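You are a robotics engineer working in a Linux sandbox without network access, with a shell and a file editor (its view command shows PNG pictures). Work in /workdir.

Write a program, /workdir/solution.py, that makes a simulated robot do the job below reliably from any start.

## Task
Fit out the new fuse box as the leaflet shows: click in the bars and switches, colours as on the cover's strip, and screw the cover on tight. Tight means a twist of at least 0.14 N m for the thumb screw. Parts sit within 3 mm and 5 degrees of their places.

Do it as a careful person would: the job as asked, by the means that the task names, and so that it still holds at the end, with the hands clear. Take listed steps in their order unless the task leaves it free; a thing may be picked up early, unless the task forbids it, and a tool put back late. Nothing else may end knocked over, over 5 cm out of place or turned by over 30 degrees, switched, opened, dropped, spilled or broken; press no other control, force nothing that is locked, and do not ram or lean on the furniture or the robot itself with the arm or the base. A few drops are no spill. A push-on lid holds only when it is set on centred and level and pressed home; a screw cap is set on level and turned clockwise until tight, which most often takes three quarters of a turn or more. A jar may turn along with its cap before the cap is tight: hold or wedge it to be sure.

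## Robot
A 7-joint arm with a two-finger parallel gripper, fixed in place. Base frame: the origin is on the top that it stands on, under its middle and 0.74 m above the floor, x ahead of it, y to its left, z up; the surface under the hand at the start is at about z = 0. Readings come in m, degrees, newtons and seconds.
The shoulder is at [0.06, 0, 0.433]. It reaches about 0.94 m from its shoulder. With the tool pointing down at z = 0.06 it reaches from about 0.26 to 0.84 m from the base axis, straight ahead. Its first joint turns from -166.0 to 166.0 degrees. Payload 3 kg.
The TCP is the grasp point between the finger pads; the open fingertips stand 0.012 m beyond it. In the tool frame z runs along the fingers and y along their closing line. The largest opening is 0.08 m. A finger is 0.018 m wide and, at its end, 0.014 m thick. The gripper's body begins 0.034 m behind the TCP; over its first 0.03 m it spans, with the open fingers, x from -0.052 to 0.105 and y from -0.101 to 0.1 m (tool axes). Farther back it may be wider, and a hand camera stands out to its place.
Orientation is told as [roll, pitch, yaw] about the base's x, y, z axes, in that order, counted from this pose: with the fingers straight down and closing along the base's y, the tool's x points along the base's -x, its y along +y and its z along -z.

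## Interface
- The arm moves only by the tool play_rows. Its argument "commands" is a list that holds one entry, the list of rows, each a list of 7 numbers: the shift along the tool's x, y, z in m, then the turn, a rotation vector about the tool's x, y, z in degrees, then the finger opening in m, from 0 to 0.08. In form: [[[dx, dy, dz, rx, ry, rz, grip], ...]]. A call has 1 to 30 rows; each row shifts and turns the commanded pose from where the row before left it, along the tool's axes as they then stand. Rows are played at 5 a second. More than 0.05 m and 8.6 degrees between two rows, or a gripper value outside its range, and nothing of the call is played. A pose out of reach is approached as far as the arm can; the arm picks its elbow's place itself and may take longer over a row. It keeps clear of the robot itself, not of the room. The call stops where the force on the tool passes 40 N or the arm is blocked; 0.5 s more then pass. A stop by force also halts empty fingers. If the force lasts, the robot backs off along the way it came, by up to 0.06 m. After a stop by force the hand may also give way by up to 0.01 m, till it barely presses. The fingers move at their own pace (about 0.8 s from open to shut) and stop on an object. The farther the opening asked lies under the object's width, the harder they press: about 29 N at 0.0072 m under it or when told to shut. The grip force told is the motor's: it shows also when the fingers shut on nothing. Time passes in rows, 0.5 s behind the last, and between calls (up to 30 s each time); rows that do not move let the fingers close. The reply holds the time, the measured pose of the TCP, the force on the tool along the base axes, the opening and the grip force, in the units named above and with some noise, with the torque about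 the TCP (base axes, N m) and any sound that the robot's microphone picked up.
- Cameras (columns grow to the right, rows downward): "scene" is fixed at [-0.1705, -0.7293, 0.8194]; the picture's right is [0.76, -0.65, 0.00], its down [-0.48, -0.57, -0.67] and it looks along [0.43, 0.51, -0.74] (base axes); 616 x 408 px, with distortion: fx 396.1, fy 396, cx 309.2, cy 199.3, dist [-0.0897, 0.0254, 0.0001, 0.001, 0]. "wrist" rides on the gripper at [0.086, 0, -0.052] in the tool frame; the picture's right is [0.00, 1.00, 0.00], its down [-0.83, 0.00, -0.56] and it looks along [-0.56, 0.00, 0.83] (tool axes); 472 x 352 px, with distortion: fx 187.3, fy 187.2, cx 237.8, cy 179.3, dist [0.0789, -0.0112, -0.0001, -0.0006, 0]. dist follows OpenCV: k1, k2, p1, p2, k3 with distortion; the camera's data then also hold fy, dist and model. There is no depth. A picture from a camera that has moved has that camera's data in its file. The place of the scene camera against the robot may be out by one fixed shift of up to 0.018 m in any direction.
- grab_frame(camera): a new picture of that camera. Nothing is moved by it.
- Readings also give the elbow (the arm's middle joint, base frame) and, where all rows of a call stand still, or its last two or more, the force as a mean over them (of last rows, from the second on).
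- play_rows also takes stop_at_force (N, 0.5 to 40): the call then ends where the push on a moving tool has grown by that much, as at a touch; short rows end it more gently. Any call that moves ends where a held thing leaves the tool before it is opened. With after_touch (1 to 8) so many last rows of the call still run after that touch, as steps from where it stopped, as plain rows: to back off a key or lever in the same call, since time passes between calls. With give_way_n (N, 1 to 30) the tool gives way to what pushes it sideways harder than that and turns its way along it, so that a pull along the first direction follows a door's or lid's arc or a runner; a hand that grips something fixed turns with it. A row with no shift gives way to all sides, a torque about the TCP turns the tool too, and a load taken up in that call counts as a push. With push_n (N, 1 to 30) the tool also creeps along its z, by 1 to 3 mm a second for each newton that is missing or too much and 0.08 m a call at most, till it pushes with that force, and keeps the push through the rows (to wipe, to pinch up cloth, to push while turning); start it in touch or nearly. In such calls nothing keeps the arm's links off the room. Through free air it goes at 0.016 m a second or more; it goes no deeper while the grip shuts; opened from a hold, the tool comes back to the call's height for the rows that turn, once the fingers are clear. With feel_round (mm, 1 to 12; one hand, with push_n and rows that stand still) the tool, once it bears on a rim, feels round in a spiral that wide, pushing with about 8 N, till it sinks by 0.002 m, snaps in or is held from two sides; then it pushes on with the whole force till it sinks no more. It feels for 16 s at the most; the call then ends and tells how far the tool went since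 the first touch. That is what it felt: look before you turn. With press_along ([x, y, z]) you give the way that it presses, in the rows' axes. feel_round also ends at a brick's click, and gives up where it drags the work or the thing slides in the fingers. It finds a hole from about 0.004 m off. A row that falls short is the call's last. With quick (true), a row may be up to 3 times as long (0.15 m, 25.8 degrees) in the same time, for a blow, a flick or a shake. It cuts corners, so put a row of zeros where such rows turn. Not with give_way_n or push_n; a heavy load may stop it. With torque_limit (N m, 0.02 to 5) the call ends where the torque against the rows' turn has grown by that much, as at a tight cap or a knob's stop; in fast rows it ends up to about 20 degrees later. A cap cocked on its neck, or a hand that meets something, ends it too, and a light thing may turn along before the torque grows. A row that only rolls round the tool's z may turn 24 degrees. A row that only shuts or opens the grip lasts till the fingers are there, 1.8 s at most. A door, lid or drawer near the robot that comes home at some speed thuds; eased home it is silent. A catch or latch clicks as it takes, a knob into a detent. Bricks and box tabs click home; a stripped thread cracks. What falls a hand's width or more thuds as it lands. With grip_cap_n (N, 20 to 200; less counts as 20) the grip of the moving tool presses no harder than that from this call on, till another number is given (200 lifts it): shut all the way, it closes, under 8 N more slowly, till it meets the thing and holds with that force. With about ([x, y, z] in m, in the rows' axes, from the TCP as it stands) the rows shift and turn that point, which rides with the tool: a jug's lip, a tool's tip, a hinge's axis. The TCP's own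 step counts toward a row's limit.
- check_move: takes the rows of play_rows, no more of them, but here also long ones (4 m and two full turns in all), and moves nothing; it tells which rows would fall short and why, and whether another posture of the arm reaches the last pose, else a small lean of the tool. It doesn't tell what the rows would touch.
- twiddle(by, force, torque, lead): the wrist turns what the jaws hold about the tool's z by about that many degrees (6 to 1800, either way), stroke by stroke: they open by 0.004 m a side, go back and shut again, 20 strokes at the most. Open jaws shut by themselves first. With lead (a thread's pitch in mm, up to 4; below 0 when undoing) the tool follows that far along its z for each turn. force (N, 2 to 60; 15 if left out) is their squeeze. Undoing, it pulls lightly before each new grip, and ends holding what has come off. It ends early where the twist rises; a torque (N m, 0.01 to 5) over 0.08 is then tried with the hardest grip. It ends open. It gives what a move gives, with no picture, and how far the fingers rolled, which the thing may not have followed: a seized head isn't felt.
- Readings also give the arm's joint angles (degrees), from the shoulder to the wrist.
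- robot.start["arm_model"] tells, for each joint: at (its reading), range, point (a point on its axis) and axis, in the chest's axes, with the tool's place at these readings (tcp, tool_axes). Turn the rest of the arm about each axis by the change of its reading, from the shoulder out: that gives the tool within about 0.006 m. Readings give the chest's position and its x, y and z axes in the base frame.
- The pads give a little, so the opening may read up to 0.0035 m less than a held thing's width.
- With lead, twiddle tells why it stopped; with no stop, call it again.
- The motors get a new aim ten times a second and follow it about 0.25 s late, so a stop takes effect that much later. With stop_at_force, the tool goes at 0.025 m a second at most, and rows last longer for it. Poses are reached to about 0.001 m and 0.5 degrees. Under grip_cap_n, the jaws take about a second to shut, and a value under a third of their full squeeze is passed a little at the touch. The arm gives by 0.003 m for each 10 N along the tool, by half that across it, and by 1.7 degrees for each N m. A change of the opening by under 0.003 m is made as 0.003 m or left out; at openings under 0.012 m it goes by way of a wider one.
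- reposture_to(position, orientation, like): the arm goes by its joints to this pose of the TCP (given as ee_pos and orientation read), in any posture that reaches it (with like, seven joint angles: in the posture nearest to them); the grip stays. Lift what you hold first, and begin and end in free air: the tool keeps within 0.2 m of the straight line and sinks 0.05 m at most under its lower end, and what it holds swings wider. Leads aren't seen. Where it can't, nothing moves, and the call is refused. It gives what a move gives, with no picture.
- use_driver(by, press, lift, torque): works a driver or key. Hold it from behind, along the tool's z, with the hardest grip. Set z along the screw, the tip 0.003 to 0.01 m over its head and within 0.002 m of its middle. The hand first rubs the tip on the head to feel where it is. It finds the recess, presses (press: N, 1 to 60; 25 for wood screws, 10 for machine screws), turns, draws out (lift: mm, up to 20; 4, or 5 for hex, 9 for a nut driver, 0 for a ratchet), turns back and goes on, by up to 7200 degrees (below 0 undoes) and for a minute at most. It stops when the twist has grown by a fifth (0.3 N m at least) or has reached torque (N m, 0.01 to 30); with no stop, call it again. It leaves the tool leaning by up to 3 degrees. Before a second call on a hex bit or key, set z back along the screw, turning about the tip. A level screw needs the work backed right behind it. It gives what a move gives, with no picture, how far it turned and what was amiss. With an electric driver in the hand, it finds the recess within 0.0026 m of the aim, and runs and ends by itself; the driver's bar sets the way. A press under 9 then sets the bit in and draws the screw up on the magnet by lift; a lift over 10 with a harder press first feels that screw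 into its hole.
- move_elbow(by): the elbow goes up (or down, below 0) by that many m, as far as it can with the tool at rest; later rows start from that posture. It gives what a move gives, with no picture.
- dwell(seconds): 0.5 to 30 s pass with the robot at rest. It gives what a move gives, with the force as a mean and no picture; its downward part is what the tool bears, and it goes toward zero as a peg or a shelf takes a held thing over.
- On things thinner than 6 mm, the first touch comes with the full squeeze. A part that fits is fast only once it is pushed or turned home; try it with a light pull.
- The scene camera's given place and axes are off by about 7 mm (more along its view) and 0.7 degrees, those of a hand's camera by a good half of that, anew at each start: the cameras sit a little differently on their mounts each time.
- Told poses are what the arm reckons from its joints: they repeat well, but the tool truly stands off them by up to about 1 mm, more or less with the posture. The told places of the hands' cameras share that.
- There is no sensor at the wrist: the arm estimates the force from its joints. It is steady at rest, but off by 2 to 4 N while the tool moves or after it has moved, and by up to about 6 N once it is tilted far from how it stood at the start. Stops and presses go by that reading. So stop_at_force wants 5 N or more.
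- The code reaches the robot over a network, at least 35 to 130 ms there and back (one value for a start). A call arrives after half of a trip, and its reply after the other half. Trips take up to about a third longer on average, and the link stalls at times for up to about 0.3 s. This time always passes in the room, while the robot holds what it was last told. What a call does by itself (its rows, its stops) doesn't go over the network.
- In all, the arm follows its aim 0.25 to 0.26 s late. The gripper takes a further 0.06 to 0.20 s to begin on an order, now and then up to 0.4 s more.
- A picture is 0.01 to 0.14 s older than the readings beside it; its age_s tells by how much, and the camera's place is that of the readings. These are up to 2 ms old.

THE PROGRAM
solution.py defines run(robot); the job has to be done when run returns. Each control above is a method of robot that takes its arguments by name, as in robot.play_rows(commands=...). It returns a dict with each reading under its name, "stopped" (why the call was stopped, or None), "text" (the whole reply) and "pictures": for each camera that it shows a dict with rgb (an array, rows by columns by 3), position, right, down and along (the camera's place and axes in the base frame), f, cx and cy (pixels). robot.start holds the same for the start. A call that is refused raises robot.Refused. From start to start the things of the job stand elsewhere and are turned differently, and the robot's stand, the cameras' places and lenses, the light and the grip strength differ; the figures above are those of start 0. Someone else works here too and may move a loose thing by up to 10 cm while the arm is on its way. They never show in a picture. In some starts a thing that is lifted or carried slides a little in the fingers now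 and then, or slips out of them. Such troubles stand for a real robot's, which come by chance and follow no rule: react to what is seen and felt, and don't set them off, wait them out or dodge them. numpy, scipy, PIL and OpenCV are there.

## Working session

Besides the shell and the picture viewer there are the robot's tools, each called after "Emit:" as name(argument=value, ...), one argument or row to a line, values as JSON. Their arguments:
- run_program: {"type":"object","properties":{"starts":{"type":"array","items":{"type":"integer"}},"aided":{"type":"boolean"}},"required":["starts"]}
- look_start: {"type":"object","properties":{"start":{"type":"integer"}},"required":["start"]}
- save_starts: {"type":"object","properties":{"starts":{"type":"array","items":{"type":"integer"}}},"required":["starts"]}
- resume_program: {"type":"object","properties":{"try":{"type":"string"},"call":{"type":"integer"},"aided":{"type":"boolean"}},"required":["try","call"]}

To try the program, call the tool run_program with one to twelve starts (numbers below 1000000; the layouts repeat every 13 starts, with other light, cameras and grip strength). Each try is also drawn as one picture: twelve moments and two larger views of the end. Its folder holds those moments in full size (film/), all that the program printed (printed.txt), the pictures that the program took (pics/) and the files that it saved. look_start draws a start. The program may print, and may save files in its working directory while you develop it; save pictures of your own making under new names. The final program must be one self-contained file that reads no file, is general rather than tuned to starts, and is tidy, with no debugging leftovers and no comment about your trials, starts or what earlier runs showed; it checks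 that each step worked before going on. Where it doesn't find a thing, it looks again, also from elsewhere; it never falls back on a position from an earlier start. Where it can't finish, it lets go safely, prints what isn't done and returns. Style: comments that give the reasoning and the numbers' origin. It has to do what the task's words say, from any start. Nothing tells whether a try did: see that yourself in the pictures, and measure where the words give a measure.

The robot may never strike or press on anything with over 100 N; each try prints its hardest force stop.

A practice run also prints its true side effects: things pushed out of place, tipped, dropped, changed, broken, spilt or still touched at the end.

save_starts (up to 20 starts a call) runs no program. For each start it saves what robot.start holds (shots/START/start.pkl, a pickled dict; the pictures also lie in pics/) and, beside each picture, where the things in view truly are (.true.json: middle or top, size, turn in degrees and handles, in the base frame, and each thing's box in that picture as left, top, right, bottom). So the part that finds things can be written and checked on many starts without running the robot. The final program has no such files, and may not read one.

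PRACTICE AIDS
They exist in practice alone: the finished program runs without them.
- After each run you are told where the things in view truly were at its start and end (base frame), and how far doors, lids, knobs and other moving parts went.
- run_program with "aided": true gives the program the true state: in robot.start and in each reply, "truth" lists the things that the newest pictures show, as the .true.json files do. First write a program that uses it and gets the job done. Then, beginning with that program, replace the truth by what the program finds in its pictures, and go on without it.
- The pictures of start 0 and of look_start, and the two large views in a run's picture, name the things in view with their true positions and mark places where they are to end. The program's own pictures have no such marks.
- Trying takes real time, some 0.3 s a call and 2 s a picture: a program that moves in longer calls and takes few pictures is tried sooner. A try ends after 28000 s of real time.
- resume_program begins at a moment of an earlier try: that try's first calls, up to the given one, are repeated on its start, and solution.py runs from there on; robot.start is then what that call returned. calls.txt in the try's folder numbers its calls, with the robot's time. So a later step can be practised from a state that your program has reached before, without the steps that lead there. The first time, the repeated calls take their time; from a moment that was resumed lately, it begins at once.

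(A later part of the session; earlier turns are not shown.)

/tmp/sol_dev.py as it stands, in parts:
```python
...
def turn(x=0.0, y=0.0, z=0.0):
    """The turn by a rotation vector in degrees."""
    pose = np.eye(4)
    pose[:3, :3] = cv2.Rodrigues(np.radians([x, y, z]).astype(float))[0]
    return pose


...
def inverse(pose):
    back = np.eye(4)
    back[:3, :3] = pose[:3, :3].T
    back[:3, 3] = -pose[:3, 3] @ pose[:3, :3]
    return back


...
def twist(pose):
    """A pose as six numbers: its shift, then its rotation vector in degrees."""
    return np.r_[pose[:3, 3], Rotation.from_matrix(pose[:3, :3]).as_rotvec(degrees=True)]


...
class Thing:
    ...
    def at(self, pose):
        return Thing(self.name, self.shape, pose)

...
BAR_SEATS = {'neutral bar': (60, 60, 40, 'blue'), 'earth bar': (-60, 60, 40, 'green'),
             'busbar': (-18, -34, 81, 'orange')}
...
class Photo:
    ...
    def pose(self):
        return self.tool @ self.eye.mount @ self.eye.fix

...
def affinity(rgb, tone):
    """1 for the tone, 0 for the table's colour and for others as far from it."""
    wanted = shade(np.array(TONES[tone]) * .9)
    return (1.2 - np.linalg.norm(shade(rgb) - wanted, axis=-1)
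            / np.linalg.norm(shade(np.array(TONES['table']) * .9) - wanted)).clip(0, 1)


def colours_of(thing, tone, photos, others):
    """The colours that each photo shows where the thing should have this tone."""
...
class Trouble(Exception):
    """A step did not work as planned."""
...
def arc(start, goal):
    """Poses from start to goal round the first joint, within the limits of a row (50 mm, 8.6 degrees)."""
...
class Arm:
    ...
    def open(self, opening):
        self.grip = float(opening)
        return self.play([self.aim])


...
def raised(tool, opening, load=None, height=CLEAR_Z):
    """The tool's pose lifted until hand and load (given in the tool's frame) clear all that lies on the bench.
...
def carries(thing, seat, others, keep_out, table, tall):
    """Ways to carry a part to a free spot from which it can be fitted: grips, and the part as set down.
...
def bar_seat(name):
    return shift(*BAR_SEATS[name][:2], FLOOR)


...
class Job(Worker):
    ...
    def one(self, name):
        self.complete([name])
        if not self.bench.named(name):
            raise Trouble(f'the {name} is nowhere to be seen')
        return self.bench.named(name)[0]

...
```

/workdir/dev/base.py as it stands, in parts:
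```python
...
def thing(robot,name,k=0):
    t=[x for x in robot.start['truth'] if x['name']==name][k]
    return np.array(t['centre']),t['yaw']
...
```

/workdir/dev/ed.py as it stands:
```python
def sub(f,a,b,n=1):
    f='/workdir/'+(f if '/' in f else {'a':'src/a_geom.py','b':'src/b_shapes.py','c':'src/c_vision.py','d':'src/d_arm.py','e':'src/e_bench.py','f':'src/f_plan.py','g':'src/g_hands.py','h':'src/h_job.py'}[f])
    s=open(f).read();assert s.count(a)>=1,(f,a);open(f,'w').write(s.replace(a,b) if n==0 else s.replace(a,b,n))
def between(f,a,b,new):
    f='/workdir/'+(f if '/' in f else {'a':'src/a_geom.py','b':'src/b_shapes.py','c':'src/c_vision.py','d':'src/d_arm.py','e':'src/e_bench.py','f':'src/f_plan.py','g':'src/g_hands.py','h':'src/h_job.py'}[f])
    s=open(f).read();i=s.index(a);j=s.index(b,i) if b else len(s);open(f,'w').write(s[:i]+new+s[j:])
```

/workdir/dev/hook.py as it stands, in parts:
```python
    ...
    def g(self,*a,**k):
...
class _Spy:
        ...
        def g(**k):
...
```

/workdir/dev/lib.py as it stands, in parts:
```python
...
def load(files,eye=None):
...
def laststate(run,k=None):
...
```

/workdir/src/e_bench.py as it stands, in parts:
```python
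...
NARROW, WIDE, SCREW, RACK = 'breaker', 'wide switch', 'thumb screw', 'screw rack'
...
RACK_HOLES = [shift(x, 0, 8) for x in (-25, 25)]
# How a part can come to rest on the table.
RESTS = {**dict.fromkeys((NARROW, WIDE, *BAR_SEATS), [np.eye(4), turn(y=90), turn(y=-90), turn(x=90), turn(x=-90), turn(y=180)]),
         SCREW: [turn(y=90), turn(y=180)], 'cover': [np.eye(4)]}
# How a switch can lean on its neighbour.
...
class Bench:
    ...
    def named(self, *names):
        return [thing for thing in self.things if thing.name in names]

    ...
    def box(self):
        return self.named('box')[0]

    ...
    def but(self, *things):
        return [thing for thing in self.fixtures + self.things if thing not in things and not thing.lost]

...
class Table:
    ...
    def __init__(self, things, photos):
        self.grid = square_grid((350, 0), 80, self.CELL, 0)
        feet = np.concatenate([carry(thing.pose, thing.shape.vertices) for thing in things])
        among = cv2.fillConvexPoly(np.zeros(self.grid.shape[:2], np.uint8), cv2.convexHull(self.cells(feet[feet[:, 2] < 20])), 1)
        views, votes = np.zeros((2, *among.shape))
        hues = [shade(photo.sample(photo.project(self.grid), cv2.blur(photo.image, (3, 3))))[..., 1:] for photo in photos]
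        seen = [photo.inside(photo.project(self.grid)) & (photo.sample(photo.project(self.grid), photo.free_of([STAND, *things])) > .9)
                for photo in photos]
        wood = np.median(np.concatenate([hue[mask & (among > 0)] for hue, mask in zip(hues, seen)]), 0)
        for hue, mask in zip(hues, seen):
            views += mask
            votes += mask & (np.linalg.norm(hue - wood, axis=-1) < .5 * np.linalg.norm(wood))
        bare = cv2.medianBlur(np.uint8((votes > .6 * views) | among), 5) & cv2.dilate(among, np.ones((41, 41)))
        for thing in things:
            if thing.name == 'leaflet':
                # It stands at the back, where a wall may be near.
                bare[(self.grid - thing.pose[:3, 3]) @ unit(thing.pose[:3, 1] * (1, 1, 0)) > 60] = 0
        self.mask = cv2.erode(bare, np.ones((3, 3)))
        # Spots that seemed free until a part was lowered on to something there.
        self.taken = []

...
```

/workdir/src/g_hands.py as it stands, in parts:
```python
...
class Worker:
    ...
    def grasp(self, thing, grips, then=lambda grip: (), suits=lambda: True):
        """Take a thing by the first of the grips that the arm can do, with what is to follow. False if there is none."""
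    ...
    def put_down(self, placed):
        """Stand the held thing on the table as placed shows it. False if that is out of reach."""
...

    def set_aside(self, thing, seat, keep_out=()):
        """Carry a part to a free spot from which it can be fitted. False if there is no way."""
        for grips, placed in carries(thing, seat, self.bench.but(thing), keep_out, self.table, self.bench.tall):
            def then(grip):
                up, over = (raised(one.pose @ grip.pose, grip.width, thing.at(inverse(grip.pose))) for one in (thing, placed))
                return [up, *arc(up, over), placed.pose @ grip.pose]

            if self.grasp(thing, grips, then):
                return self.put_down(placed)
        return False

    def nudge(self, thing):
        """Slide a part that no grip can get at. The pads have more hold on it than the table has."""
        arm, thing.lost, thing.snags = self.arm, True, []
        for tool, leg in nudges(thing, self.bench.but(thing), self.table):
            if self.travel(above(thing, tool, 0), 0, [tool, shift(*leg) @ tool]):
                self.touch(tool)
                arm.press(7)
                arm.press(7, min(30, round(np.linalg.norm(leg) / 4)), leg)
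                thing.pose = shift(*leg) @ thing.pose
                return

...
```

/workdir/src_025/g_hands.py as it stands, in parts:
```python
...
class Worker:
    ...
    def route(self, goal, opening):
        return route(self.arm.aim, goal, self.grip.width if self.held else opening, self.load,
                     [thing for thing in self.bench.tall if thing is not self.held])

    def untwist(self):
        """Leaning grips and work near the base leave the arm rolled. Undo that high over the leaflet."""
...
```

```bash
cd /workdir; sed -n 1,30p dev/t65.py; sed -n 473,482p runs/041_start83/log.txt | cut -c1-160;  sed -n 566,575p runs/041_start83/log.txt | cut -c1-160; sed -n 606,619p runs/041_start83/log.txt | cut -c1-160; sed -n 1,25p dev/lib.py | cut -c1-200; grep -n "def busbar_shape" -A14 src/b_shapes.py; grep -n "^TONES" -A8 src/b_shapes.py
```

```text
from lib import *
for d in sorted(glob.glob('/workdir/runs/'+sys.argv[1]+'*')):
    run=d.split('/')[-1]
    try: eye,b,tb=laststate(run,1)
    except Exception as e: continue
    ph=[picphoto(run,n,eye) for n in picnums(run)[:13]];out=[]
    for t in b.named(*BARS,'busbar',RACK):
        c=colours_of(t,t.shape.tone,ph,b.but(t))
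        out.append(f"{t.name[:3]} n{len(c)} a{np.median(affinity(np.concatenate(c),t.shape.tone)):.2f} h{hue_cost(c,t.shape.tone):.2f}" if c else '-')
    print(run,*out,sep=' | ')
    if run=='040_start81':
        ph=[picphoto('039_start81',n,eye) for n in picnums('039_start81')[:13]];t=MODELS['neutral bar'].at(upright(27.2,-832.7,71.6));c=colours_of(t,'blue',ph,b.but())
        print('ghost',len(c),np.median(affinity(np.concatenate(c),'blue')),hue_cost(c,'blue'))
 484    TROUBLE the busbar has slipped
 485  find_again busbar@[ 240.3 -279.9    0.1   -0.1   -0.1  -97.8]
 490   photo
 490   pick_out busbar@[ 240.3 -279.9    0.1   -0.1   -0.1  -97.8]  [ 240.3 -279.9    0. ] 3
 490    refresh box True [(0.96, 444)] moved [-1.3  0.5  0.   0.   0.   0. ]
 495    photo
 500    photo
 500    pin 5 [ 197.3 -263.4   27.1] -> (array([ 190.2, -311.8,   24.7]), [0.01, -0.01, -1.0], np.float64(2.4)) cpu 333
 505   photo
 505   pick_out busbar@[ 240.3 -279.9    0.1   -0.1   -0.1  -97.8]  [ 240.3 -279.9    0. ] 2.85
 641    TROUBLE there is no way to move the busbar to a free spot
 642  find_again busbar@[ 192.3 -274.9   30.9 -113.1  129.6  -13.2]
 645   photo
 645   pick_out busbar@[ 192.3 -274.9   30.9 -113.1  129.6  -13.2]  [ 194.5 -275.3    0. ] 3
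 645    refresh box True [(0.93, 414)] moved [0.1 0.  0.  0.  0.  0. ]
 650    photo
 655    photo
 655    pin 9 [ 279.5 -346.9   52.7] -> (array([ 303.5, -355.3,   23.5]), [-0.01, 1.0, -0.01], np.float64(3.7)) cpu 587
 655   found busbar@[ 292.2 -353.1   23.5   74.1   61.6   60.8]
 655  NEAREST TRUTH [(1, 'busbar', 90)]
 700   untwist [-39.6, 1.2, -19.1, 152.6, 0.8, 26.4, -95.4] -> [-39.7, 1.2, -19.1, 152.6, 1.0, 26.4, -95.7]
 703   photo
 703   pick_out busbar@[ 292.2 -333.1   23.5   74.1   61.6   60.8]  [ 303.5 -335.3    0. ] 2.85
 703    refresh box True [(0.98, 473)] moved [-0.2  0.   0.   0.   0.  -0. ]
 705    untwist [-39.2, 1.8, -19.5, 152.7, 1.4, 25.7, -96.1] -> [-39.2, 1.9, -19.4, 152.7, 1.5, 25.7, -96.1]
 707    untwist [-40.4, 1.9, -22.7, 152.7, 2.1, 25.7, -65.9] -> [-56.2, 1.8, -7.0, 152.7, 0.7, 25.7, -65.0]
 710    photo
 715    photo
 715    pin 7 [ 201.8 -239.4   47.9] -> (array([ 201. , -239.2,   39.8]), [-0.01, 0.03, -1.0], np.float64(2.6)) cpu 670
 720    photo
 725    photo
 725    pin 7 [ 185.6 -338.8   18.7] -> (array([ 190.8, -302.1,   21.9]), [-0.0, 0.07, -1.0], np.float64(3.0)) cpu 680
 725   found busbar@[ 191.6 -302.3   33.4  116.6 -133.6   -4.9]
 725  NEAREST TRUTH [(83, 'back box', 0)]
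"""offline helpers: exec the sources, load saved photos and truth"""
import glob,pickle,json,sys,time,os
_src=''.join(open(f).read() for f in sorted(glob.glob('/workdir/src/[a-z]_*.py')))
open('/tmp/sol_dev.py','w').write(_src)
exec(compile(_src,'/tmp/sol_dev.py','exec'))
np.set_printoptions(precision=2,suppress=True,linewidth=170)
MOUNT=np.eye(4);MOUNT[:3,:3]=Rotation.from_matrix(np.array([[0,1,0],[-.827,0,-.5622],[-.5622,0,.827]]).T).as_matrix();MOUNT[:3,3]=86.5,0,-52
def load(files,eye=None):
    out=[]
    for f in files:
        d=pickle.load(open(f,'rb'))
        if 'pose' not in d:
            d['pose']=shift(*np.array(d['ee'])*1000);d['pose'][:3,:3]=Rotation.from_euler('xyz',d['ori'],degrees=True).as_matrix();d['pose']=d['pose']@FINGERS_DOWN;d['width']*=1000
        if eye is None: eye=Eye(inverse(d['pose'])@camera_pose(d['pic']))
        p=Photo(d['pic'],eye,d['pose'][:3,3],d['width']);p.name=f.split('/')[-1][:-4];p.d=d;out.append(p)
    return out
def truth(n):
    out=[]
    for t in json.load(open(f'/workdir/shots/{n%13}/pics/000_scene.true.json'))['things']:
        T=upright(t['centre'][0]*1000,t['centre'][1]*1000,t['yaw']);nm=t['name']
        if nm=='back box': out.append(Thing('box',box_shape(),T))
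        elif nm=='front cover': out.append(Thing('cover',cover_shape(),T))
        elif nm=='busbar': out.append(Thing(nm,busbar_shape(),T))
        elif nm.endswith(' bar'): out.append(Thing(nm,bar_shape(BAR_SEATS[nm][3]),T))
        elif nm=='thumb screw':
186:def busbar_shape():
187-    pins = [block(k * MODULE - 2, k * MODULE + 2, -.6, .6, 11, 23, 'copper') for k in range(-4, 5)]
188-    return Shape([block(-81, 81, -6, 6, 0, 11, 'grey')] + pins)
189-
190-
191-COVER_TOP, HANDLE_Y, STRIP_Y = 33.3, -46.0, 33.2
192-
193-
194-def cover_shape():
195-    under = COVER_TOP - 2
196-    parts = [block(-50, 50, HANDLE_Y - 5, HANDLE_Y + 5, COVER_TOP, 49, 'white'),
197-             label(-107.3, 107.3, STRIP_Y - 3.9, STRIP_Y + 3.9, COVER_TOP, 'paint'),
198-             label(-45, 45, 62.5, 73.7, COVER_TOP, 'yellow')]
199-    for side in (-1, 1):
200-        parts += [block(-150, 150, side * 23.4, side * 85, under, COVER_TOP, 'white'),
5:TONES = dict(white=(1, 1, 1), dark=(.22, .21, .21), steel=(.85, .86, .88), grey=(.36, .35, .36),
6-             wood=(.85, .68, .47), board=(.55, .4, .24), brass=(.68, .52, .2), copper=(.5, .3, .2),
7-             table=(.54, .42, .33), paint=(.5, .42, .58), red=(.95, .35, .33), purple=(.62, .45, .8),
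8-             blue=(.33, .48, .78), green=(.33, .6, .33), yellow=(.98, .85, .35), orange=(.98, .65, .38),
9-             black=(.3, .3, .3))
10-
11-
12-def block(x0, x1, y0, y1, z0, z1, tone):
13-    x0, x1, y0, y1 = *sorted((x0, x1)), *sorted((y0, y1))
```

```bash
cd /workdir; cat > dev/e_.py <<'EOF'
from ed import *
between('g','''    def set_aside(self, thing, seat, keep_out=()):''','''    def nudge(self, thing):''','''    def set_aside(self, thing, seat, keep_out=()):
        """Carry a part to a free spot from which it can be fitted. False if there is no way."""
        tall = [other for other in self.bench.tall if other is not thing]
        for grips, placed in carries(thing, seat, self.bench.but(thing), keep_out, self.table, self.bench.tall):
            def ends(grip):
                return [raised(one.pose @ grip.pose, grip.width, thing.at(inverse(grip.pose))) for one in (thing, placed)]

            def then(grip):
                up, over = ends(grip)
                return [up, *arc(up, over), placed.pose @ grip.pose]

            if self.grasp(thing, (grip for grip in grips if route(*ends(grip), grip.width, thing.at(inverse(grip.pose)), tall)), then):
                if self.put_down(placed):
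                    return True
                self.table.taken.append(placed)
                raise Trouble(f'the {thing.name} does not get to its free spot')
        return False

''')
sub('e',"""RESTS = {**dict.fromkeys((NARROW, WIDE, *BAR_SEATS), [np.eye(4), turn(y=90), turn(y=-90), turn(x=90), turn(x=-90), turn(y=180)]),
         SCREW: [turn(y=90), turn(y=180)], 'cover': [np.eye(4)]}""",
"""# The busbar can't stand on its pins.
FACES = [np.eye(4), turn(y=90), turn(y=-90), turn(x=90), turn(x=-90), turn(y=180)]
RESTS = {**dict.fromkeys((NARROW, WIDE, *BAR_SEATS), FACES), 'busbar': FACES[:5],
         SCREW: [turn(y=90), turn(y=180)], 'cover': [np.eye(4)]}""")
sub('e',"""# How a part can come to rest on the table.
# The busbar can't stand on its pins.
""","""# How a part can come to rest on the table; the busbar can't stand on its pins.
""")
sub('e',"# Spots that seemed free until a part was lowered on to something there.","# Spots that seemed free until a part could not be set down there.")
EOF
(cd dev; python e_.py); cat dev/ed.py; grep -n "def set_aside" -A22 src/g_hands.py
cat > dev/t66.py <<'EOF'
from lib import *
d=pickle.load(open('/workdir/runs/041_start83/p0221.pkl','rb'))
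eye,b,tb=laststate('041_start83',4)
bar=b.named('earth bar')[0];bar.pose=untwist(np.array([423.1,115.3,6,69.7,68.7,68.7]));seat=b.box.pose@bar_seat('earth bar')
t0=time.time()
for k,(grips,placed) in enumerate(carries(bar,seat,b.but(bar),(),tb,b.tall)):
    def ends(g): return [raised(one.pose@g.pose,g.width,bar.at(inverse(g.pose))) for one in (bar,placed)]
    print(twist(placed.pose).round(),[bool(route(*ends(g),g.width,bar.at(inverse(g.pose)),b.tall)) for g in grips],round(time.time()-t0,1))
    if k>7: break
# ghosts
def photos(ns): return load([f'/workdir/runs/041_start83/p{n:04d}.pkl' for n in ns],eye)
eye,b,tb=laststate('041_start83',5)
bus=b.named('busbar')[0]
for ns,p in (((703,720,725),[191.6,-302.3,33.4,116.6,-133.6,-4.9]),((645,650,655),[292.2,-353.1,23.5,74.1,61.6,60.8]),((554,559),[204.8,-244.4,17.6,62.4,-74.5,-74.4])):
    try: ph=photos(ns)
    except Exception as e: print(e);continue
    t=bus.at(untwist(np.array(p)));o=b.but(bus)
    for tone in ('grey','copper'):
        c=colours_of(t,tone,ph,o)
        print(ns,tone,len(c),c and (np.median(np.concatenate(c),0),np.median(affinity(np.concatenate(c),tone)).round(2)))
EOF
cd dev; OMP_NUM_THREADS=1 timeout 200 python t66.py
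```

```text
def sub(f,a,b,n=1):
    f='/workdir/'+(f if '/' in f else {'a':'src/a_geom.py','b':'src/b_shapes.py','c':'src/c_vision.py','d':'src/d_arm.py','e':'src/e_bench.py','f':'src/f_plan.py','g':'src/g_hands.py','h':'src/h_job.py'}[f])
    s=open(f).read();assert s.count(a)>=1,(f,a);open(f,'w').write(s.replace(a,b) if n==0 else s.replace(a,b,n))
def between(f,a,b,new):
    f='/workdir/'+(f if '/' in f else {'a':'src/a_geom.py','b':'src/b_shapes.py','c':'src/c_vision.py','d':'src/d_arm.py','e':'src/e_bench.py','f':'src/f_plan.py','g':'src/g_hands.py','h':'src/h_job.py'}[f])
    s=open(f).read();i=s.index(a);j=s.index(b,i) if b else len(s);open(f,'w').write(s[:i]+new+s[j:])
319:    def set_aside(self, thing, seat, keep_out=()):
320-        """Carry a part to a free spot from which it can be fitted. False if there is no way."""
321-        tall = [other for other in self.bench.tall if other is not thing]
322-        for grips, placed in carries(thing, seat, self.bench.but(thing), keep_out, self.table, self.bench.tall):
323-            def ends(grip):
324-                return [raised(one.pose @ grip.pose, grip.width, thing.at(inverse(grip.pose))) for one in (thing, placed)]
325-
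326-            def then(grip):
327-                up, over = ends(grip)
328-                return [up, *arc(up, over), placed.pose @ grip.pose]
329-
330-            if self.grasp(thing, (grip for grip in grips if route(*ends(grip), grip.width, thing.at(inverse(grip.pose)), tall)), then):
331-                if self.put_down(placed):
332-                    return True
333-                self.table.taken.append(placed)
334-                raise Trouble(f'the {thing.name} does not get to its free spot')
335-        return False
336-
337-    def nudge(self, thing):
338-        """Slide a part that no grip can get at. The pads have more hold on it than the table has."""
339-        arm, thing.lost, thing.snags = self.arm, True, []
340-        for tool, leg in nudges(thing, self.bench.but(thing), self.table):
341-            if self.travel(above(thing, tool, 0), 0, [tool, shift(*leg) @ tool]):
[ 154.  470.   40. -115.  -23. -115.] [False] 4.5
[ -29. -509.   40.   17.  -89.   17.] [False, False, False] 7.5
[ -89. -539.   40.   17.  -89.   17.] [True, False] 7.8
[ 424.  110.   40. -115.  -23. -115.] [True, True, True] 8.0
[486. 124.  40. 106. -36. 106.] [False] 8.5
[369. 134.  40. -96. -47. -96.] [True, True, True] 9.0
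[423. 117.   6.  73.  63.  63.] [True, True, True, True, True, True, True, True, True, True, True, True] 9.4
[394. 410.   6.  58.  85.  85.] [True, True, True, True, True, True, True, True, True] 14.7
[297. 456.   6.  86. -30. -30.] [True, True] 15.5
(703, 720, 725) grey 3 (array([0.59, 0.53, 0.5 ], dtype=float32), np.float64(0.49))
(703, 720, 725) copper 0 []
(645, 650, 655) grey 3 (array([0.42, 0.41, 0.42], dtype=float32), np.float64(0.83))
(645, 650, 655) copper 3 (array([0.45, 0.32, 0.25], dtype=float32), np.float64(0.39))
(554, 559) grey 2 (array([0.49, 0.44, 0.4 ], dtype=float32), np.float64(0.65))
(554, 559) copper 2 (array([0.6 , 0.44, 0.29], dtype=float32), np.float64(0.39))
```

```bash
cd /workdir; python dev/mk.py final; rm -rf src_042; cp -r src src_042; cp solution.py src_042/final_solution.txt; python -m pyflakes solution.py 2>&1 | head; wc solution.py; awk 'length>135' solution.py | wc -l; sed -n 1,30p solution.py
```

```text
python3.13: No module named pyflakes
  2197  14760 115674 solution.py
0
"""Fit out the fuse box as its leaflet shows: three bars, ten switches, the cover and two thumb screws.

Seeing. Each part of the kit has a small solid model. The wrist camera's pictures are searched for these models,
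whose edges are then fitted to the pictures' edges. The same fit corrects the camera's place on the hand.
The order of the switches is read from the strip on the cover.

Moving. Grips and ways are checked against the models of the parts, the hand and the robot's stand. Where the
box or a part lies too near the base for the hand, it is first slid or carried to a better place.

Checking. A part is looked at just before it is gripped, and again in the fingers over the box. It has to click,
or to sink to its height, before the next one is begun. A part that has been moved or has slipped is searched
for, stood up if need be, and fitted anew.

Lengths are in mm and angles in degrees; only the class Arm speaks the robot's own units.
"""
import collections
import contextlib
import functools
import itertools
import math

import cv2
import numpy as np
from scipy.optimize import linear_sum_assignment
from scipy.spatial.transform import Rotation


# ------------------------------------------------------------------ poses (4 x 4, mm)

def shift(x=0.0, y=0.0, z=0.0):
```

Emit:
run_program(
  starts=[86,87,88,89,90,91],
  aided=false,
)

```text
start 86: the program ran to its end; ended at 1561 s after 736 calls; force stops 1, the hardest at 40 N; side effects: none; picture: runs/042_start86/film.png
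truly, at the start (base frame, m): back box middle [0.251, -0.047, 0.038], turned -84.0 degrees; front cover middle [0.206, 0.328, 0.025], turned -72.0 degrees; busbar middle [0.42, -0.011, 0.012], turned -94.0 degrees; earth bar middle [0.412, 0.139, 0.015], turned -121.0 degrees; neutral bar middle [0.376, 0.24, 0.015], turned -91.0 degrees; mains isolator middle [0.156, -0.259, 0.035], turned -87.0 degrees; trip unit middle [0.304, -0.267, 0.035], turned -103.0 degrees; black circuit breaker middle [0.334, -0.4, 0.035], turned -95.0 degrees; blue circuit breaker middle [0.209, -0.328, 0.035], turned -97.0 degrees; blue circuit breaker middle [0.434, -0.444, 0.035], turned -76.0 degrees; black circuit breaker middle [0.085, -0.342, 0.035], turned -119.0 degrees; yellow circuit breaker middle [0.309, -0.352, 0.035], turned -87.0 degrees; blue circuit breaker middle [0.217, -0.508, 0.035], turned -57.0 degrees; orange circuit breaker middle [0.232, -0.445, 0.035], turned -91.0 degrees; green circuit breaker middle [0.209, -0.406, 0.035], turned -96.0 degrees; thumb screw middle [0.441, -0.179, 0.023], turned -66.0 degrees
truly, at the end (base frame, m): back box middle [0.348, 0.149, 0.038], turned -84.0 degrees; front cover middle [0.349, 0.15, 0.071], turned -84.0 degrees; mains isolator middle [0.357, 0.06, 0.066], turned -84.0 degrees; trip unit middle [0.354, 0.095, 0.066], turned -84.0 degrees; black circuit breaker middle [0.346, 0.176, 0.066], turned -84.0 degrees; blue circuit breaker middle [0.349, 0.14, 0.066], turned -84.0 degrees; blue circuit breaker middle [0.347, 0.158, 0.066], turned -84.0 degrees; black circuit breaker middle [0.351, 0.122, 0.066], turned -84.0 degrees; yellow circuit breaker middle [0.344, 0.194, 0.066], turned -84.0 degrees; blue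 circuit breaker middle [0.342, 0.212, 0.066], turned -84.0 degrees; orange circuit breaker middle [0.34, 0.23, 0.066], turned -84.0 degrees; green circuit breaker middle [0.339, 0.248, 0.066], turned -84.0 degrees; thumb screw middle [0.361, 0.017, 0.08], turned 69.0 degrees; leaflet middle [0.61, -0.001, 0.133], turned -89.0 degrees; screw rack middle [0.451, -0.202, 0.011], turned -66.0 degrees

start 87: the program ran to its end; ended at 1858 s after 912 calls; force stops 4, the hardest at 44 N; side effects: none; picture: runs/042_start87/film.png
truly, at the start (base frame, m): back box middle [0.26, -0.056, 0.038], turned -85.0 degrees; front cover middle [0.184, 0.343, 0.025], turned -100.0 degrees; busbar middle [0.426, -0.039, 0.012], turned -89.0 degrees; earth bar middle [0.44, 0.101, 0.015], turned -81.0 degrees; neutral bar middle [0.446, 0.262, 0.015], turned -67.0 degrees; mains isolator middle [0.156, -0.285, 0.035], turned -115.0 degrees; trip unit middle [0.35, -0.281, 0.035], turned -104.0 degrees; black circuit breaker middle [0.386, -0.398, 0.035], turned -108.0 degrees; blue circuit breaker middle [0.179, -0.359, 0.035], turned -96.0 degrees; blue circuit breaker middle [0.32, -0.516, 0.035], turned -77.0 degrees; black circuit breaker middle [0.126, -0.432, 0.035], turned -89.0 degrees; yellow circuit breaker middle [0.296, -0.346, 0.035], turned -90.0 degrees; blue circuit breaker middle [0.194, -0.534, 0.035], turned -128.0 degrees; orange circuit breaker middle [0.29, -0.45, 0.035], turned -92.0 degrees; green circuit breaker middle [0.21, -0.397, 0.035], turned -90.0 degrees; thumb screw middle [0.44, -0.183, 0.023], turned -95.0 degrees
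truly, at the end (base frame, m): back box middle [0.333, 0.181, 0.038], turned -84.0 degrees; front cover middle [0.333, 0.182, 0.071], turned -84.0 degrees; mains isolator middle [0.341, 0.092, 0.066], turned -84.0 degrees; trip unit middle [0.338, 0.128, 0.066], turned -84.0 degrees; black circuit breaker middle [0.335, 0.154, 0.066], turned -84.0 degrees; blue circuit breaker middle [0.334, 0.172, 0.066], turned -84.0 degrees; blue circuit breaker middle [0.327, 0.243, 0.066], turned -84.0 degrees; black circuit breaker middle [0.33, 0.208, 0.066], turned -85.0 degrees; yellow circuit breaker middle [0.328, 0.226, 0.066], turned -84.0 degrees; blue circuit breaker middle [0.332, 0.19, 0.066], turned -84.0 degrees; orange circuit breaker middle [0.325, 0.262, 0.066], turned -85.0 degrees; green circuit breaker middle [0.323, 0.279, 0.066], turned -84.0 degrees; thumb screw middle [0.32, 0.313, 0.08], turned 64.0 degrees; thumb screw middle [0.346, 0.049, 0.08], turned -74.0 degrees; leaflet middle [0.6, -0.077, 0.133], turned -85.0 degrees; screw rack middle [0.438, -0.208, 0.011], turned -95.0 degrees

start 88: the program ran to its end; ended at 697 s after 419 calls; force stops 1, the hardest at 40 N; side effects: none; picture: runs/042_start88/film.png
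truly, at the start (base frame, m): back box middle [0.271, -0.038, 0.038], turned -95.0 degrees; front cover middle [0.181, 0.336, 0.025], turned -66.0 degrees; busbar middle [0.437, -0.069, 0.012], turned -74.0 degrees; earth bar middle [0.449, 0.126, 0.015], turned -68.0 degrees; neutral bar middle [0.421, 0.277, 0.015], turned -91.0 degrees; mains isolator middle [0.198, -0.266, 0.035], turned -98.0 degrees; trip unit middle [0.347, -0.292, 0.035], turned -100.0 degrees; black circuit breaker middle [0.438, -0.393, 0.035], turned -85.0 degrees; blue circuit breaker middle [0.205, -0.341, 0.035], turned -79.0 degrees; blue circuit breaker middle [0.303, -0.538, 0.035], turned -99.0 degrees; black circuit breaker middle [0.095, -0.401, 0.035], turned -55.0 degrees; yellow circuit breaker middle [0.318, -0.378, 0.035], turned -65.0 degrees; blue circuit breaker middle [0.321, -0.481, 0.035], turned -91.0 degrees; orange circuit breaker middle [0.196, -0.473, 0.035], turned -51.0 degrees; green circuit breaker middle [0.195, -0.405, 0.035], turned -92.0 degrees; thumb screw middle [0.437, -0.192, 0.023], turned -91.0 degrees
truly, at the end (base frame, m): back box middle [0.359, 0.217, 0.038], turned -102.0 degrees; front cover middle [0.095, 0.429, 0.025], turned -66.0 degrees; busbar middle [0.498, 0.202, 0.012], turned -95.0 degrees; earth bar middle [0.448, 0.485, 0.015], turned -73.0 degrees; neutral bar middle [0.346, 0.428, 0.04], turned 48.0 degrees; mains isolator middle [0.198, -0.266, 0.035], turned -98.0 degrees; trip unit middle [0.347, -0.292, 0.035], turned -100.0 degrees; black circuit breaker middle [0.438, -0.393, 0.035], turned -85.0 degrees; blue circuit breaker middle [0.205, -0.341, 0.035], turned -79.0 degrees; blue circuit breaker middle [0.303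, -0.538, 0.035], turned -99.0 degrees; black circuit breaker middle [0.095, -0.401, 0.035], turned -55.0 degrees; yellow circuit breaker middle [0.318, -0.378, 0.035], turned -65.0 degrees; blue circuit breaker middle [0.321, -0.481, 0.035], turned -91.0 degrees; orange circuit breaker middle [0.196, -0.473, 0.035], turned -51.0 degrees; green circuit breaker middle [0.195, -0.405, 0.035], turned -92.0 degrees; thumb screw middle [0.437, -0.192, 0.023], turned -91.0 degrees
Not done: the neutral bar and all after it, because the arm was stopped on its way.

start 89: the program ran to its end; ended at 1469 s after 739 calls; force stops 0; side effects: none; picture: runs/042_start89/film.png
truly, at the start (base frame, m): back box middle [0.338, 0.251, 0.038], turned 5.0 degrees; front cover middle [-0.02, 0.281, 0.025], turned -8.0 degrees; busbar middle [0.356, 0.42, 0.012], turned -7.0 degrees; earth bar middle [0.151, 0.447, 0.015], turned -17.0 degrees; neutral bar middle [0.053, 0.475, 0.015], turned -1.0 degrees; mains isolator middle [0.589, 0.138, 0.035], turned -16.0 degrees; trip unit middle [0.597, 0.274, 0.035], turned 12.0 degrees; black circuit breaker middle [0.648, 0.443, 0.035], turned 18.0 degrees; blue circuit breaker middle [0.66, 0.151, 0.035], turned -3.0 degrees; blue circuit breaker middle [0.838, 0.336, 0.035], turned 14.0 degrees; black circuit breaker middle [0.745, 0.183, 0.035], turned -15.0 degrees; yellow circuit breaker middle [0.668, 0.316, 0.035], turned -7.0 degrees; blue circuit breaker middle [0.793, 0.33, 0.035], turned 0.0 degrees; orange circuit breaker middle [0.723, 0.444, 0.035], turned -25.0 degrees; green circuit breaker middle [0.699, 0.209, 0.035], turned 0.0 degrees; thumb screw middle [0.535, 0.451, 0.023], turned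 1.0 degrees
truly, at the end (base frame, m): back box middle [0.355, 0.254, 0.038], turned 6.0 degrees; front cover middle [0.355, 0.254, 0.071], turned 6.0 degrees; mains isolator middle [0.445, 0.263, 0.066], turned 6.0 degrees; trip unit middle [0.409, 0.26, 0.066], turned 6.0 degrees; black circuit breaker middle [0.382, 0.257, 0.066], turned 6.0 degrees; blue circuit breaker middle [0.364, 0.255, 0.066], turned 6.0 degrees; blue circuit breaker middle [0.292, 0.248, 0.066], turned 6.0 degrees; black circuit breaker middle [0.328, 0.251, 0.066], turned 6.0 degrees; yellow circuit breaker middle [0.31, 0.249, 0.066], turned 6.0 degrees; blue circuit breaker middle [0.346, 0.253, 0.066], turned 6.0 degrees; orange circuit breaker middle [0.274, 0.246, 0.066], turned 6.0 degrees; green circuit breaker middle [0.257, 0.244, 0.066], turned 6.0 degrees; thumb screw middle [0.222, 0.24, 0.08], turned 130.0 degrees; thumb screw middle [0.487, 0.268, 0.08], turned -49.0 degrees; screw rack middle [0.56, 0.451, 0.011], turned 1.0 degrees; leaflet middle [0.352, 0.624, 0.133], turned -5.0 degrees

start 90: the program ran to its end; ended at 1722 s after 818 calls; force stops 3, the hardest at 83 N; side effects: none; picture: runs/042_start90/film.png
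truly, at the start (base frame, m): back box middle [0.345, 0.247, 0.038], turned 4.0 degrees; front cover middle [-0.03, 0.273, 0.025], turned -6.0 degrees; busbar middle [0.336, 0.425, 0.012], turned -15.0 degrees; earth bar middle [0.199, 0.415, 0.015], turned 19.0 degrees; neutral bar middle [0.033, 0.426, 0.015], turned 10.0 degrees; mains isolator middle [0.589, 0.214, 0.035], turned -16.0 degrees; trip unit middle [0.587, 0.318, 0.035], turned -10.0 degrees; black circuit breaker middle [0.684, 0.34, 0.035], turned 1.0 degrees; blue circuit breaker middle [0.59, 0.086, 0.035], turned -18.0 degrees; blue circuit breaker middle [0.819, 0.39, 0.035], turned -19.0 degrees; black circuit breaker middle [0.69, 0.109, 0.035], turned 7.0 degrees; yellow circuit breaker middle [0.645, 0.339, 0.035], turned -3.0 degrees; blue circuit breaker middle [0.797, 0.195, 0.035], turned 31.0 degrees; orange circuit breaker middle [0.724, 0.318, 0.035], turned -8.0 degrees; green circuit breaker middle [0.704, 0.219, 0.035], turned -13.0 degrees; thumb screw middle [0.481, 0.437, 0.023], turned -23.0 degrees
truly, at the end (base frame, m): back box middle [0.342, 0.249, 0.038], turned 3.0 degrees; front cover middle [0.341, 0.249, 0.071], turned 3.0 degrees; mains isolator middle [0.432, 0.254, 0.066], turned 3.0 degrees; trip unit middle [0.396, 0.252, 0.066], turned 3.0 degrees; black circuit breaker middle [0.315, 0.248, 0.066], turned 3.0 degrees; blue circuit breaker middle [0.351, 0.249, 0.066], turned 3.0 degrees; blue circuit breaker middle [0.279, 0.246, 0.066], turned 3.0 degrees; black circuit breaker middle [0.369, 0.25, 0.066], turned 3.0 degrees; yellow circuit breaker middle [0.297, 0.247, 0.066], turned 3.0 degrees; blue circuit breaker middle [0.333, 0.248, 0.066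], turned 3.0 degrees; orange circuit breaker middle [0.261, 0.245, 0.066], turned 3.0 degrees; green circuit breaker middle [0.243, 0.244, 0.067], turned 3.0 degrees; thumb screw middle [0.475, 0.256, 0.08], turned -74.0 degrees; thumb screw middle [0.209, 0.242, 0.08], turned -72.0 degrees; screw rack middle [0.504, 0.427, 0.011], turned -23.0 degrees; leaflet middle [0.224, 0.595, 0.133], turned -2.0 degrees

start 91: the program ran to its end; ended at 1593 s after 782 calls; force stops 3, the hardest at 46 N; side effects: none; picture: runs/042_start91/film.png
truly, at the start (base frame, m): back box middle [0.283, -0.075, 0.038], turned -92.0 degrees; front cover middle [0.204, 0.331, 0.025], turned -80.0 degrees; busbar middle [0.417, -0.097, 0.012], turned -86.0 degrees; earth bar middle [0.465, 0.087, 0.015], turned -67.0 degrees; neutral bar middle [0.354, 0.273, 0.015], turned -72.0 degrees; mains isolator middle [0.219, -0.296, 0.035], turned -86.0 degrees; trip unit middle [0.358, -0.303, 0.035], turned -90.0 degrees; black circuit breaker middle [0.359, -0.4, 0.035], turned -85.0 degrees; blue circuit breaker middle [0.103, -0.344, 0.035], turned -75.0 degrees; blue circuit breaker middle [0.289, -0.533, 0.035], turned -78.0 degrees; black circuit breaker middle [0.193, -0.444, 0.035], turned -85.0 degrees; yellow circuit breaker middle [0.355, -0.353, 0.035], turned -79.0 degrees; blue circuit breaker middle [0.168, -0.534, 0.035], turned -107.0 degrees; orange circuit breaker middle [0.438, -0.461, 0.035], turned -108.0 degrees; green circuit breaker middle [0.148, -0.394, 0.035], turned -93.0 degrees; thumb screw middle [0.442, -0.237, 0.023], turned -85.0 degrees
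truly, at the end (base frame, m): back box middle [0.367, 0.12, 0.038], turned -92.0 degrees; front cover middle [0.367, 0.12, 0.071], turned -91.0 degrees; mains isolator middle [0.364, 0.03, 0.066], turned -92.0 degrees; trip unit middle [0.365, 0.066, 0.066], turned -91.0 degrees; black circuit breaker middle [0.366, 0.092, 0.066], turned -91.0 degrees; blue circuit breaker middle [0.366, 0.111, 0.066], turned -91.0 degrees; blue circuit breaker middle [0.367, 0.129, 0.066], turned -92.0 degrees; black circuit breaker middle [0.367, 0.146, 0.066], turned -91.0 degrees; yellow circuit breaker middle [0.368, 0.164, 0.066], turned -91.0 degrees; blue circuit breaker middle [0.368, 0.182, 0.066], turned -91.0 degrees; orange circuit breaker middle [0.369, 0.2, 0.066], turned -91.0 degrees; green circuit breaker middle [0.369, 0.218, 0.066], turned -91.0 degrees; thumb screw middle [0.37, 0.253, 0.08], turned -77.0 degrees; thumb screw middle [0.363, -0.013, 0.08], turned 70.0 degrees; leaflet middle [0.608, -0.103, 0.133], turned -89.0 degrees; screw rack middle [0.444, -0.262, 0.011], turned -85.0 degrees
```

```bash
cd /workdir; ls runs/042_start88 runs/042_start88/pics | head -20; ls runs/042_start88/pics/*_wrist.png | wc -l; sed -n 150,330p runs/042_start88/calls.txt | cut -c1-190; grep -n "limit" runs/042_start9[01]/calls.txt runs/042_start87/calls.txt | cut -c1-250
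```

```text
runs/042_start88:
calls.txt
film
film.png
pics
printed.txt
solution.py

runs/042_start88/pics:
000_scene.json
000_scene.png
000_wrist.json
000_wrist.png
003_wrist.json
003_wrist.png
005_wrist.json
005_wrist.png
008_wrist.json
008_wrist.png
010_wrist.json
54
150 284.4 s play_rows
151 286.8 s play_rows
152 288.1 s reposture_to
153 290.3 s play_rows
154 290.4 s check_move
155 291.7 s play_rows
156 291.8 s grab_frame
157 297.3 s play_rows
158 301.0 s play_rows
159 303.0 s reposture_to
160 304.2 s reposture_to
161 304.3 s check_move
162 306.0 s play_rows
163 307.5 s reposture_to
164 308.9 s reposture_to
165 309.7 s reposture_to
166 309.8 s grab_frame
167 310.8 s play_rows
168 316.6 s play_rows
169 317.5 s play_rows
170 319.3 s play_rows
171 320.3 s reposture_to
172 322.8 s play_rows
173 322.8 s check_move
174 324.9 s play_rows
175 325.0 s grab_frame
176 325.9 s play_rows
177 332.5 s play_rows
178 333.6 s play_rows
179 335.4 s play_rows
180 339.6 s play_rows
181 341.7 s play_rows
182 341.8 s check_move
183 342.9 s play_rows
184 343.0 s grab_frame
185 343.9 s play_rows
186 349.3 s play_rows
187 350.7 s play_rows
188 352.3 s play_rows
189 353.6 s reposture_to
190 355.9 s play_rows
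191 356.0 s check_move
192 357.1 s play_rows
193 357.2 s grab_frame
194 358.1 s play_rows
195 364.9 s play_rows
196 365.8 s play_rows
197 367.4 s play_rows
198 370.3 s play_rows
199 371.5 s reposture_to
200 372.6 s play_rows
201 372.6 s check_move
202 373.8 s play_rows
203 373.9 s grab_frame
204 374.8 s play_rows
205 381.1 s play_rows
206 382.3 s play_rows
207 383.8 s play_rows
208 385.4 s play_rows
209 385.4 s check_move
210 386.6 s play_rows
211 386.7 s grab_frame
212 387.5 s play_rows
213 394.1 s play_rows
214 395.1 s play_rows
215 396.8 s play_rows
216 398.2 s play_rows
217 400.3 s play_rows
218 401.7 s reposture_to
219 401.7 s check_move
220 403.5 s play_rows
221 403.6 s grab_frame
222 404.5 s play_rows
223 408.3 s play_rows
224 409.5 s play_rows
225 410.2 s play_rows
226 420.0 s play_rows
227 420.8 s play_rows
228 421.8 s play_rows
229 422.9 s play_rows
230 425.2 s play_rows
231 426.0 s reposture_to
232 427.9 s play_rows
233 428.0 s check_move
234 429.6 s play_rows
235 429.6 s grab_frame
236 431.9 s play_rows
237 436.5 s play_rows
238 438.2 s play_rows
239 439.3 s reposture_to
240 439.3 s check_move
241 441.1 s play_rows
242 441.2 s grab_frame
243 442.0 s play_rows
244 448.2 s play_rows
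245 449.3 s play_rows
246 450.9 s play_rows
247 453.2 s play_rows
248 453.8 s play_rows
249 454.5 s play_rows
250 456.0 s play_rows
251 457.9 s play_rows
252 458.0 s check_move
253 459.1 s play_rows
254 459.2 s grab_frame
255 472.1 s play_rows
256 474.3 s play_rows
257 475.4 s reposture_to
258 475.5 s check_move
259 476.6 s play_rows
260 476.7 s grab_frame
261 477.9 s play_rows
262 480.6 s play_rows
263 481.9 s reposture_to
264 482.0 s check_move
265 483.2 s play_rows
266 483.2 s grab_frame
267 496.3 s play_rows
268 497.5 s play_rows
269 497.5 s check_move
270 498.7 s play_rows
271 498.7 s grab_frame
272 499.7 s play_rows
273 506.1 s play_rows
274 507.0 s play_rows
275 508.6 s play_rows
276 511.7 s play_rows
277 512.9 s reposture_to
278 512.9 s check_move
279 514.1 s play_rows
280 514.1 s grab_frame
281 515.0 s play_rows
282 521.6 s play_rows
283 522.5 s play_rows
284 524.3 s play_rows
285 526.7 s play_rows
286 528.3 s play_rows
287 528.3 s check_move
288 529.5 s play_rows
289 529.5 s grab_frame
290 530.5 s play_rows
291 535.9 s play_rows
292 537.7 s play_rows
293 539.3 s play_rows
294 541.6 s play_rows
295 542.9 s reposture_to
296 543.0 s check_move
297 544.1 s play_rows
298 544.2 s grab_frame
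299 545.1 s play_rows
300 551.6 s play_rows
301 552.6 s play_rows
302 554.2 s play_rows
303 556.2 s play_rows
304 558.5 s play_rows
305 558.6 s check_move
306 559.7 s play_rows
307 559.8 s grab_frame
308 560.8 s play_rows
309 565.6 s play_rows
310 566.5 s play_rows
311 567.4 s play_rows
312 568.8 s play_rows
313 569.5 s play_rows
314 570.7 s play_rows
315 572.2 s play_rows
316 574.2 s play_rows
317 575.5 s reposture_to
318 577.2 s play_rows
319 578.5 s reposture_to
320 578.6 s check_move
321 580.1 s play_rows
322 580.3 s grab_frame
323 582.7 s play_rows
324 586.9 s play_rows
325 588.7 s play_rows
326 588.7 s check_move
327 590.5 s play_rows
328 590.5 s grab_frame
329 591.6 s play_rows
330 596.3 s play_rows
```

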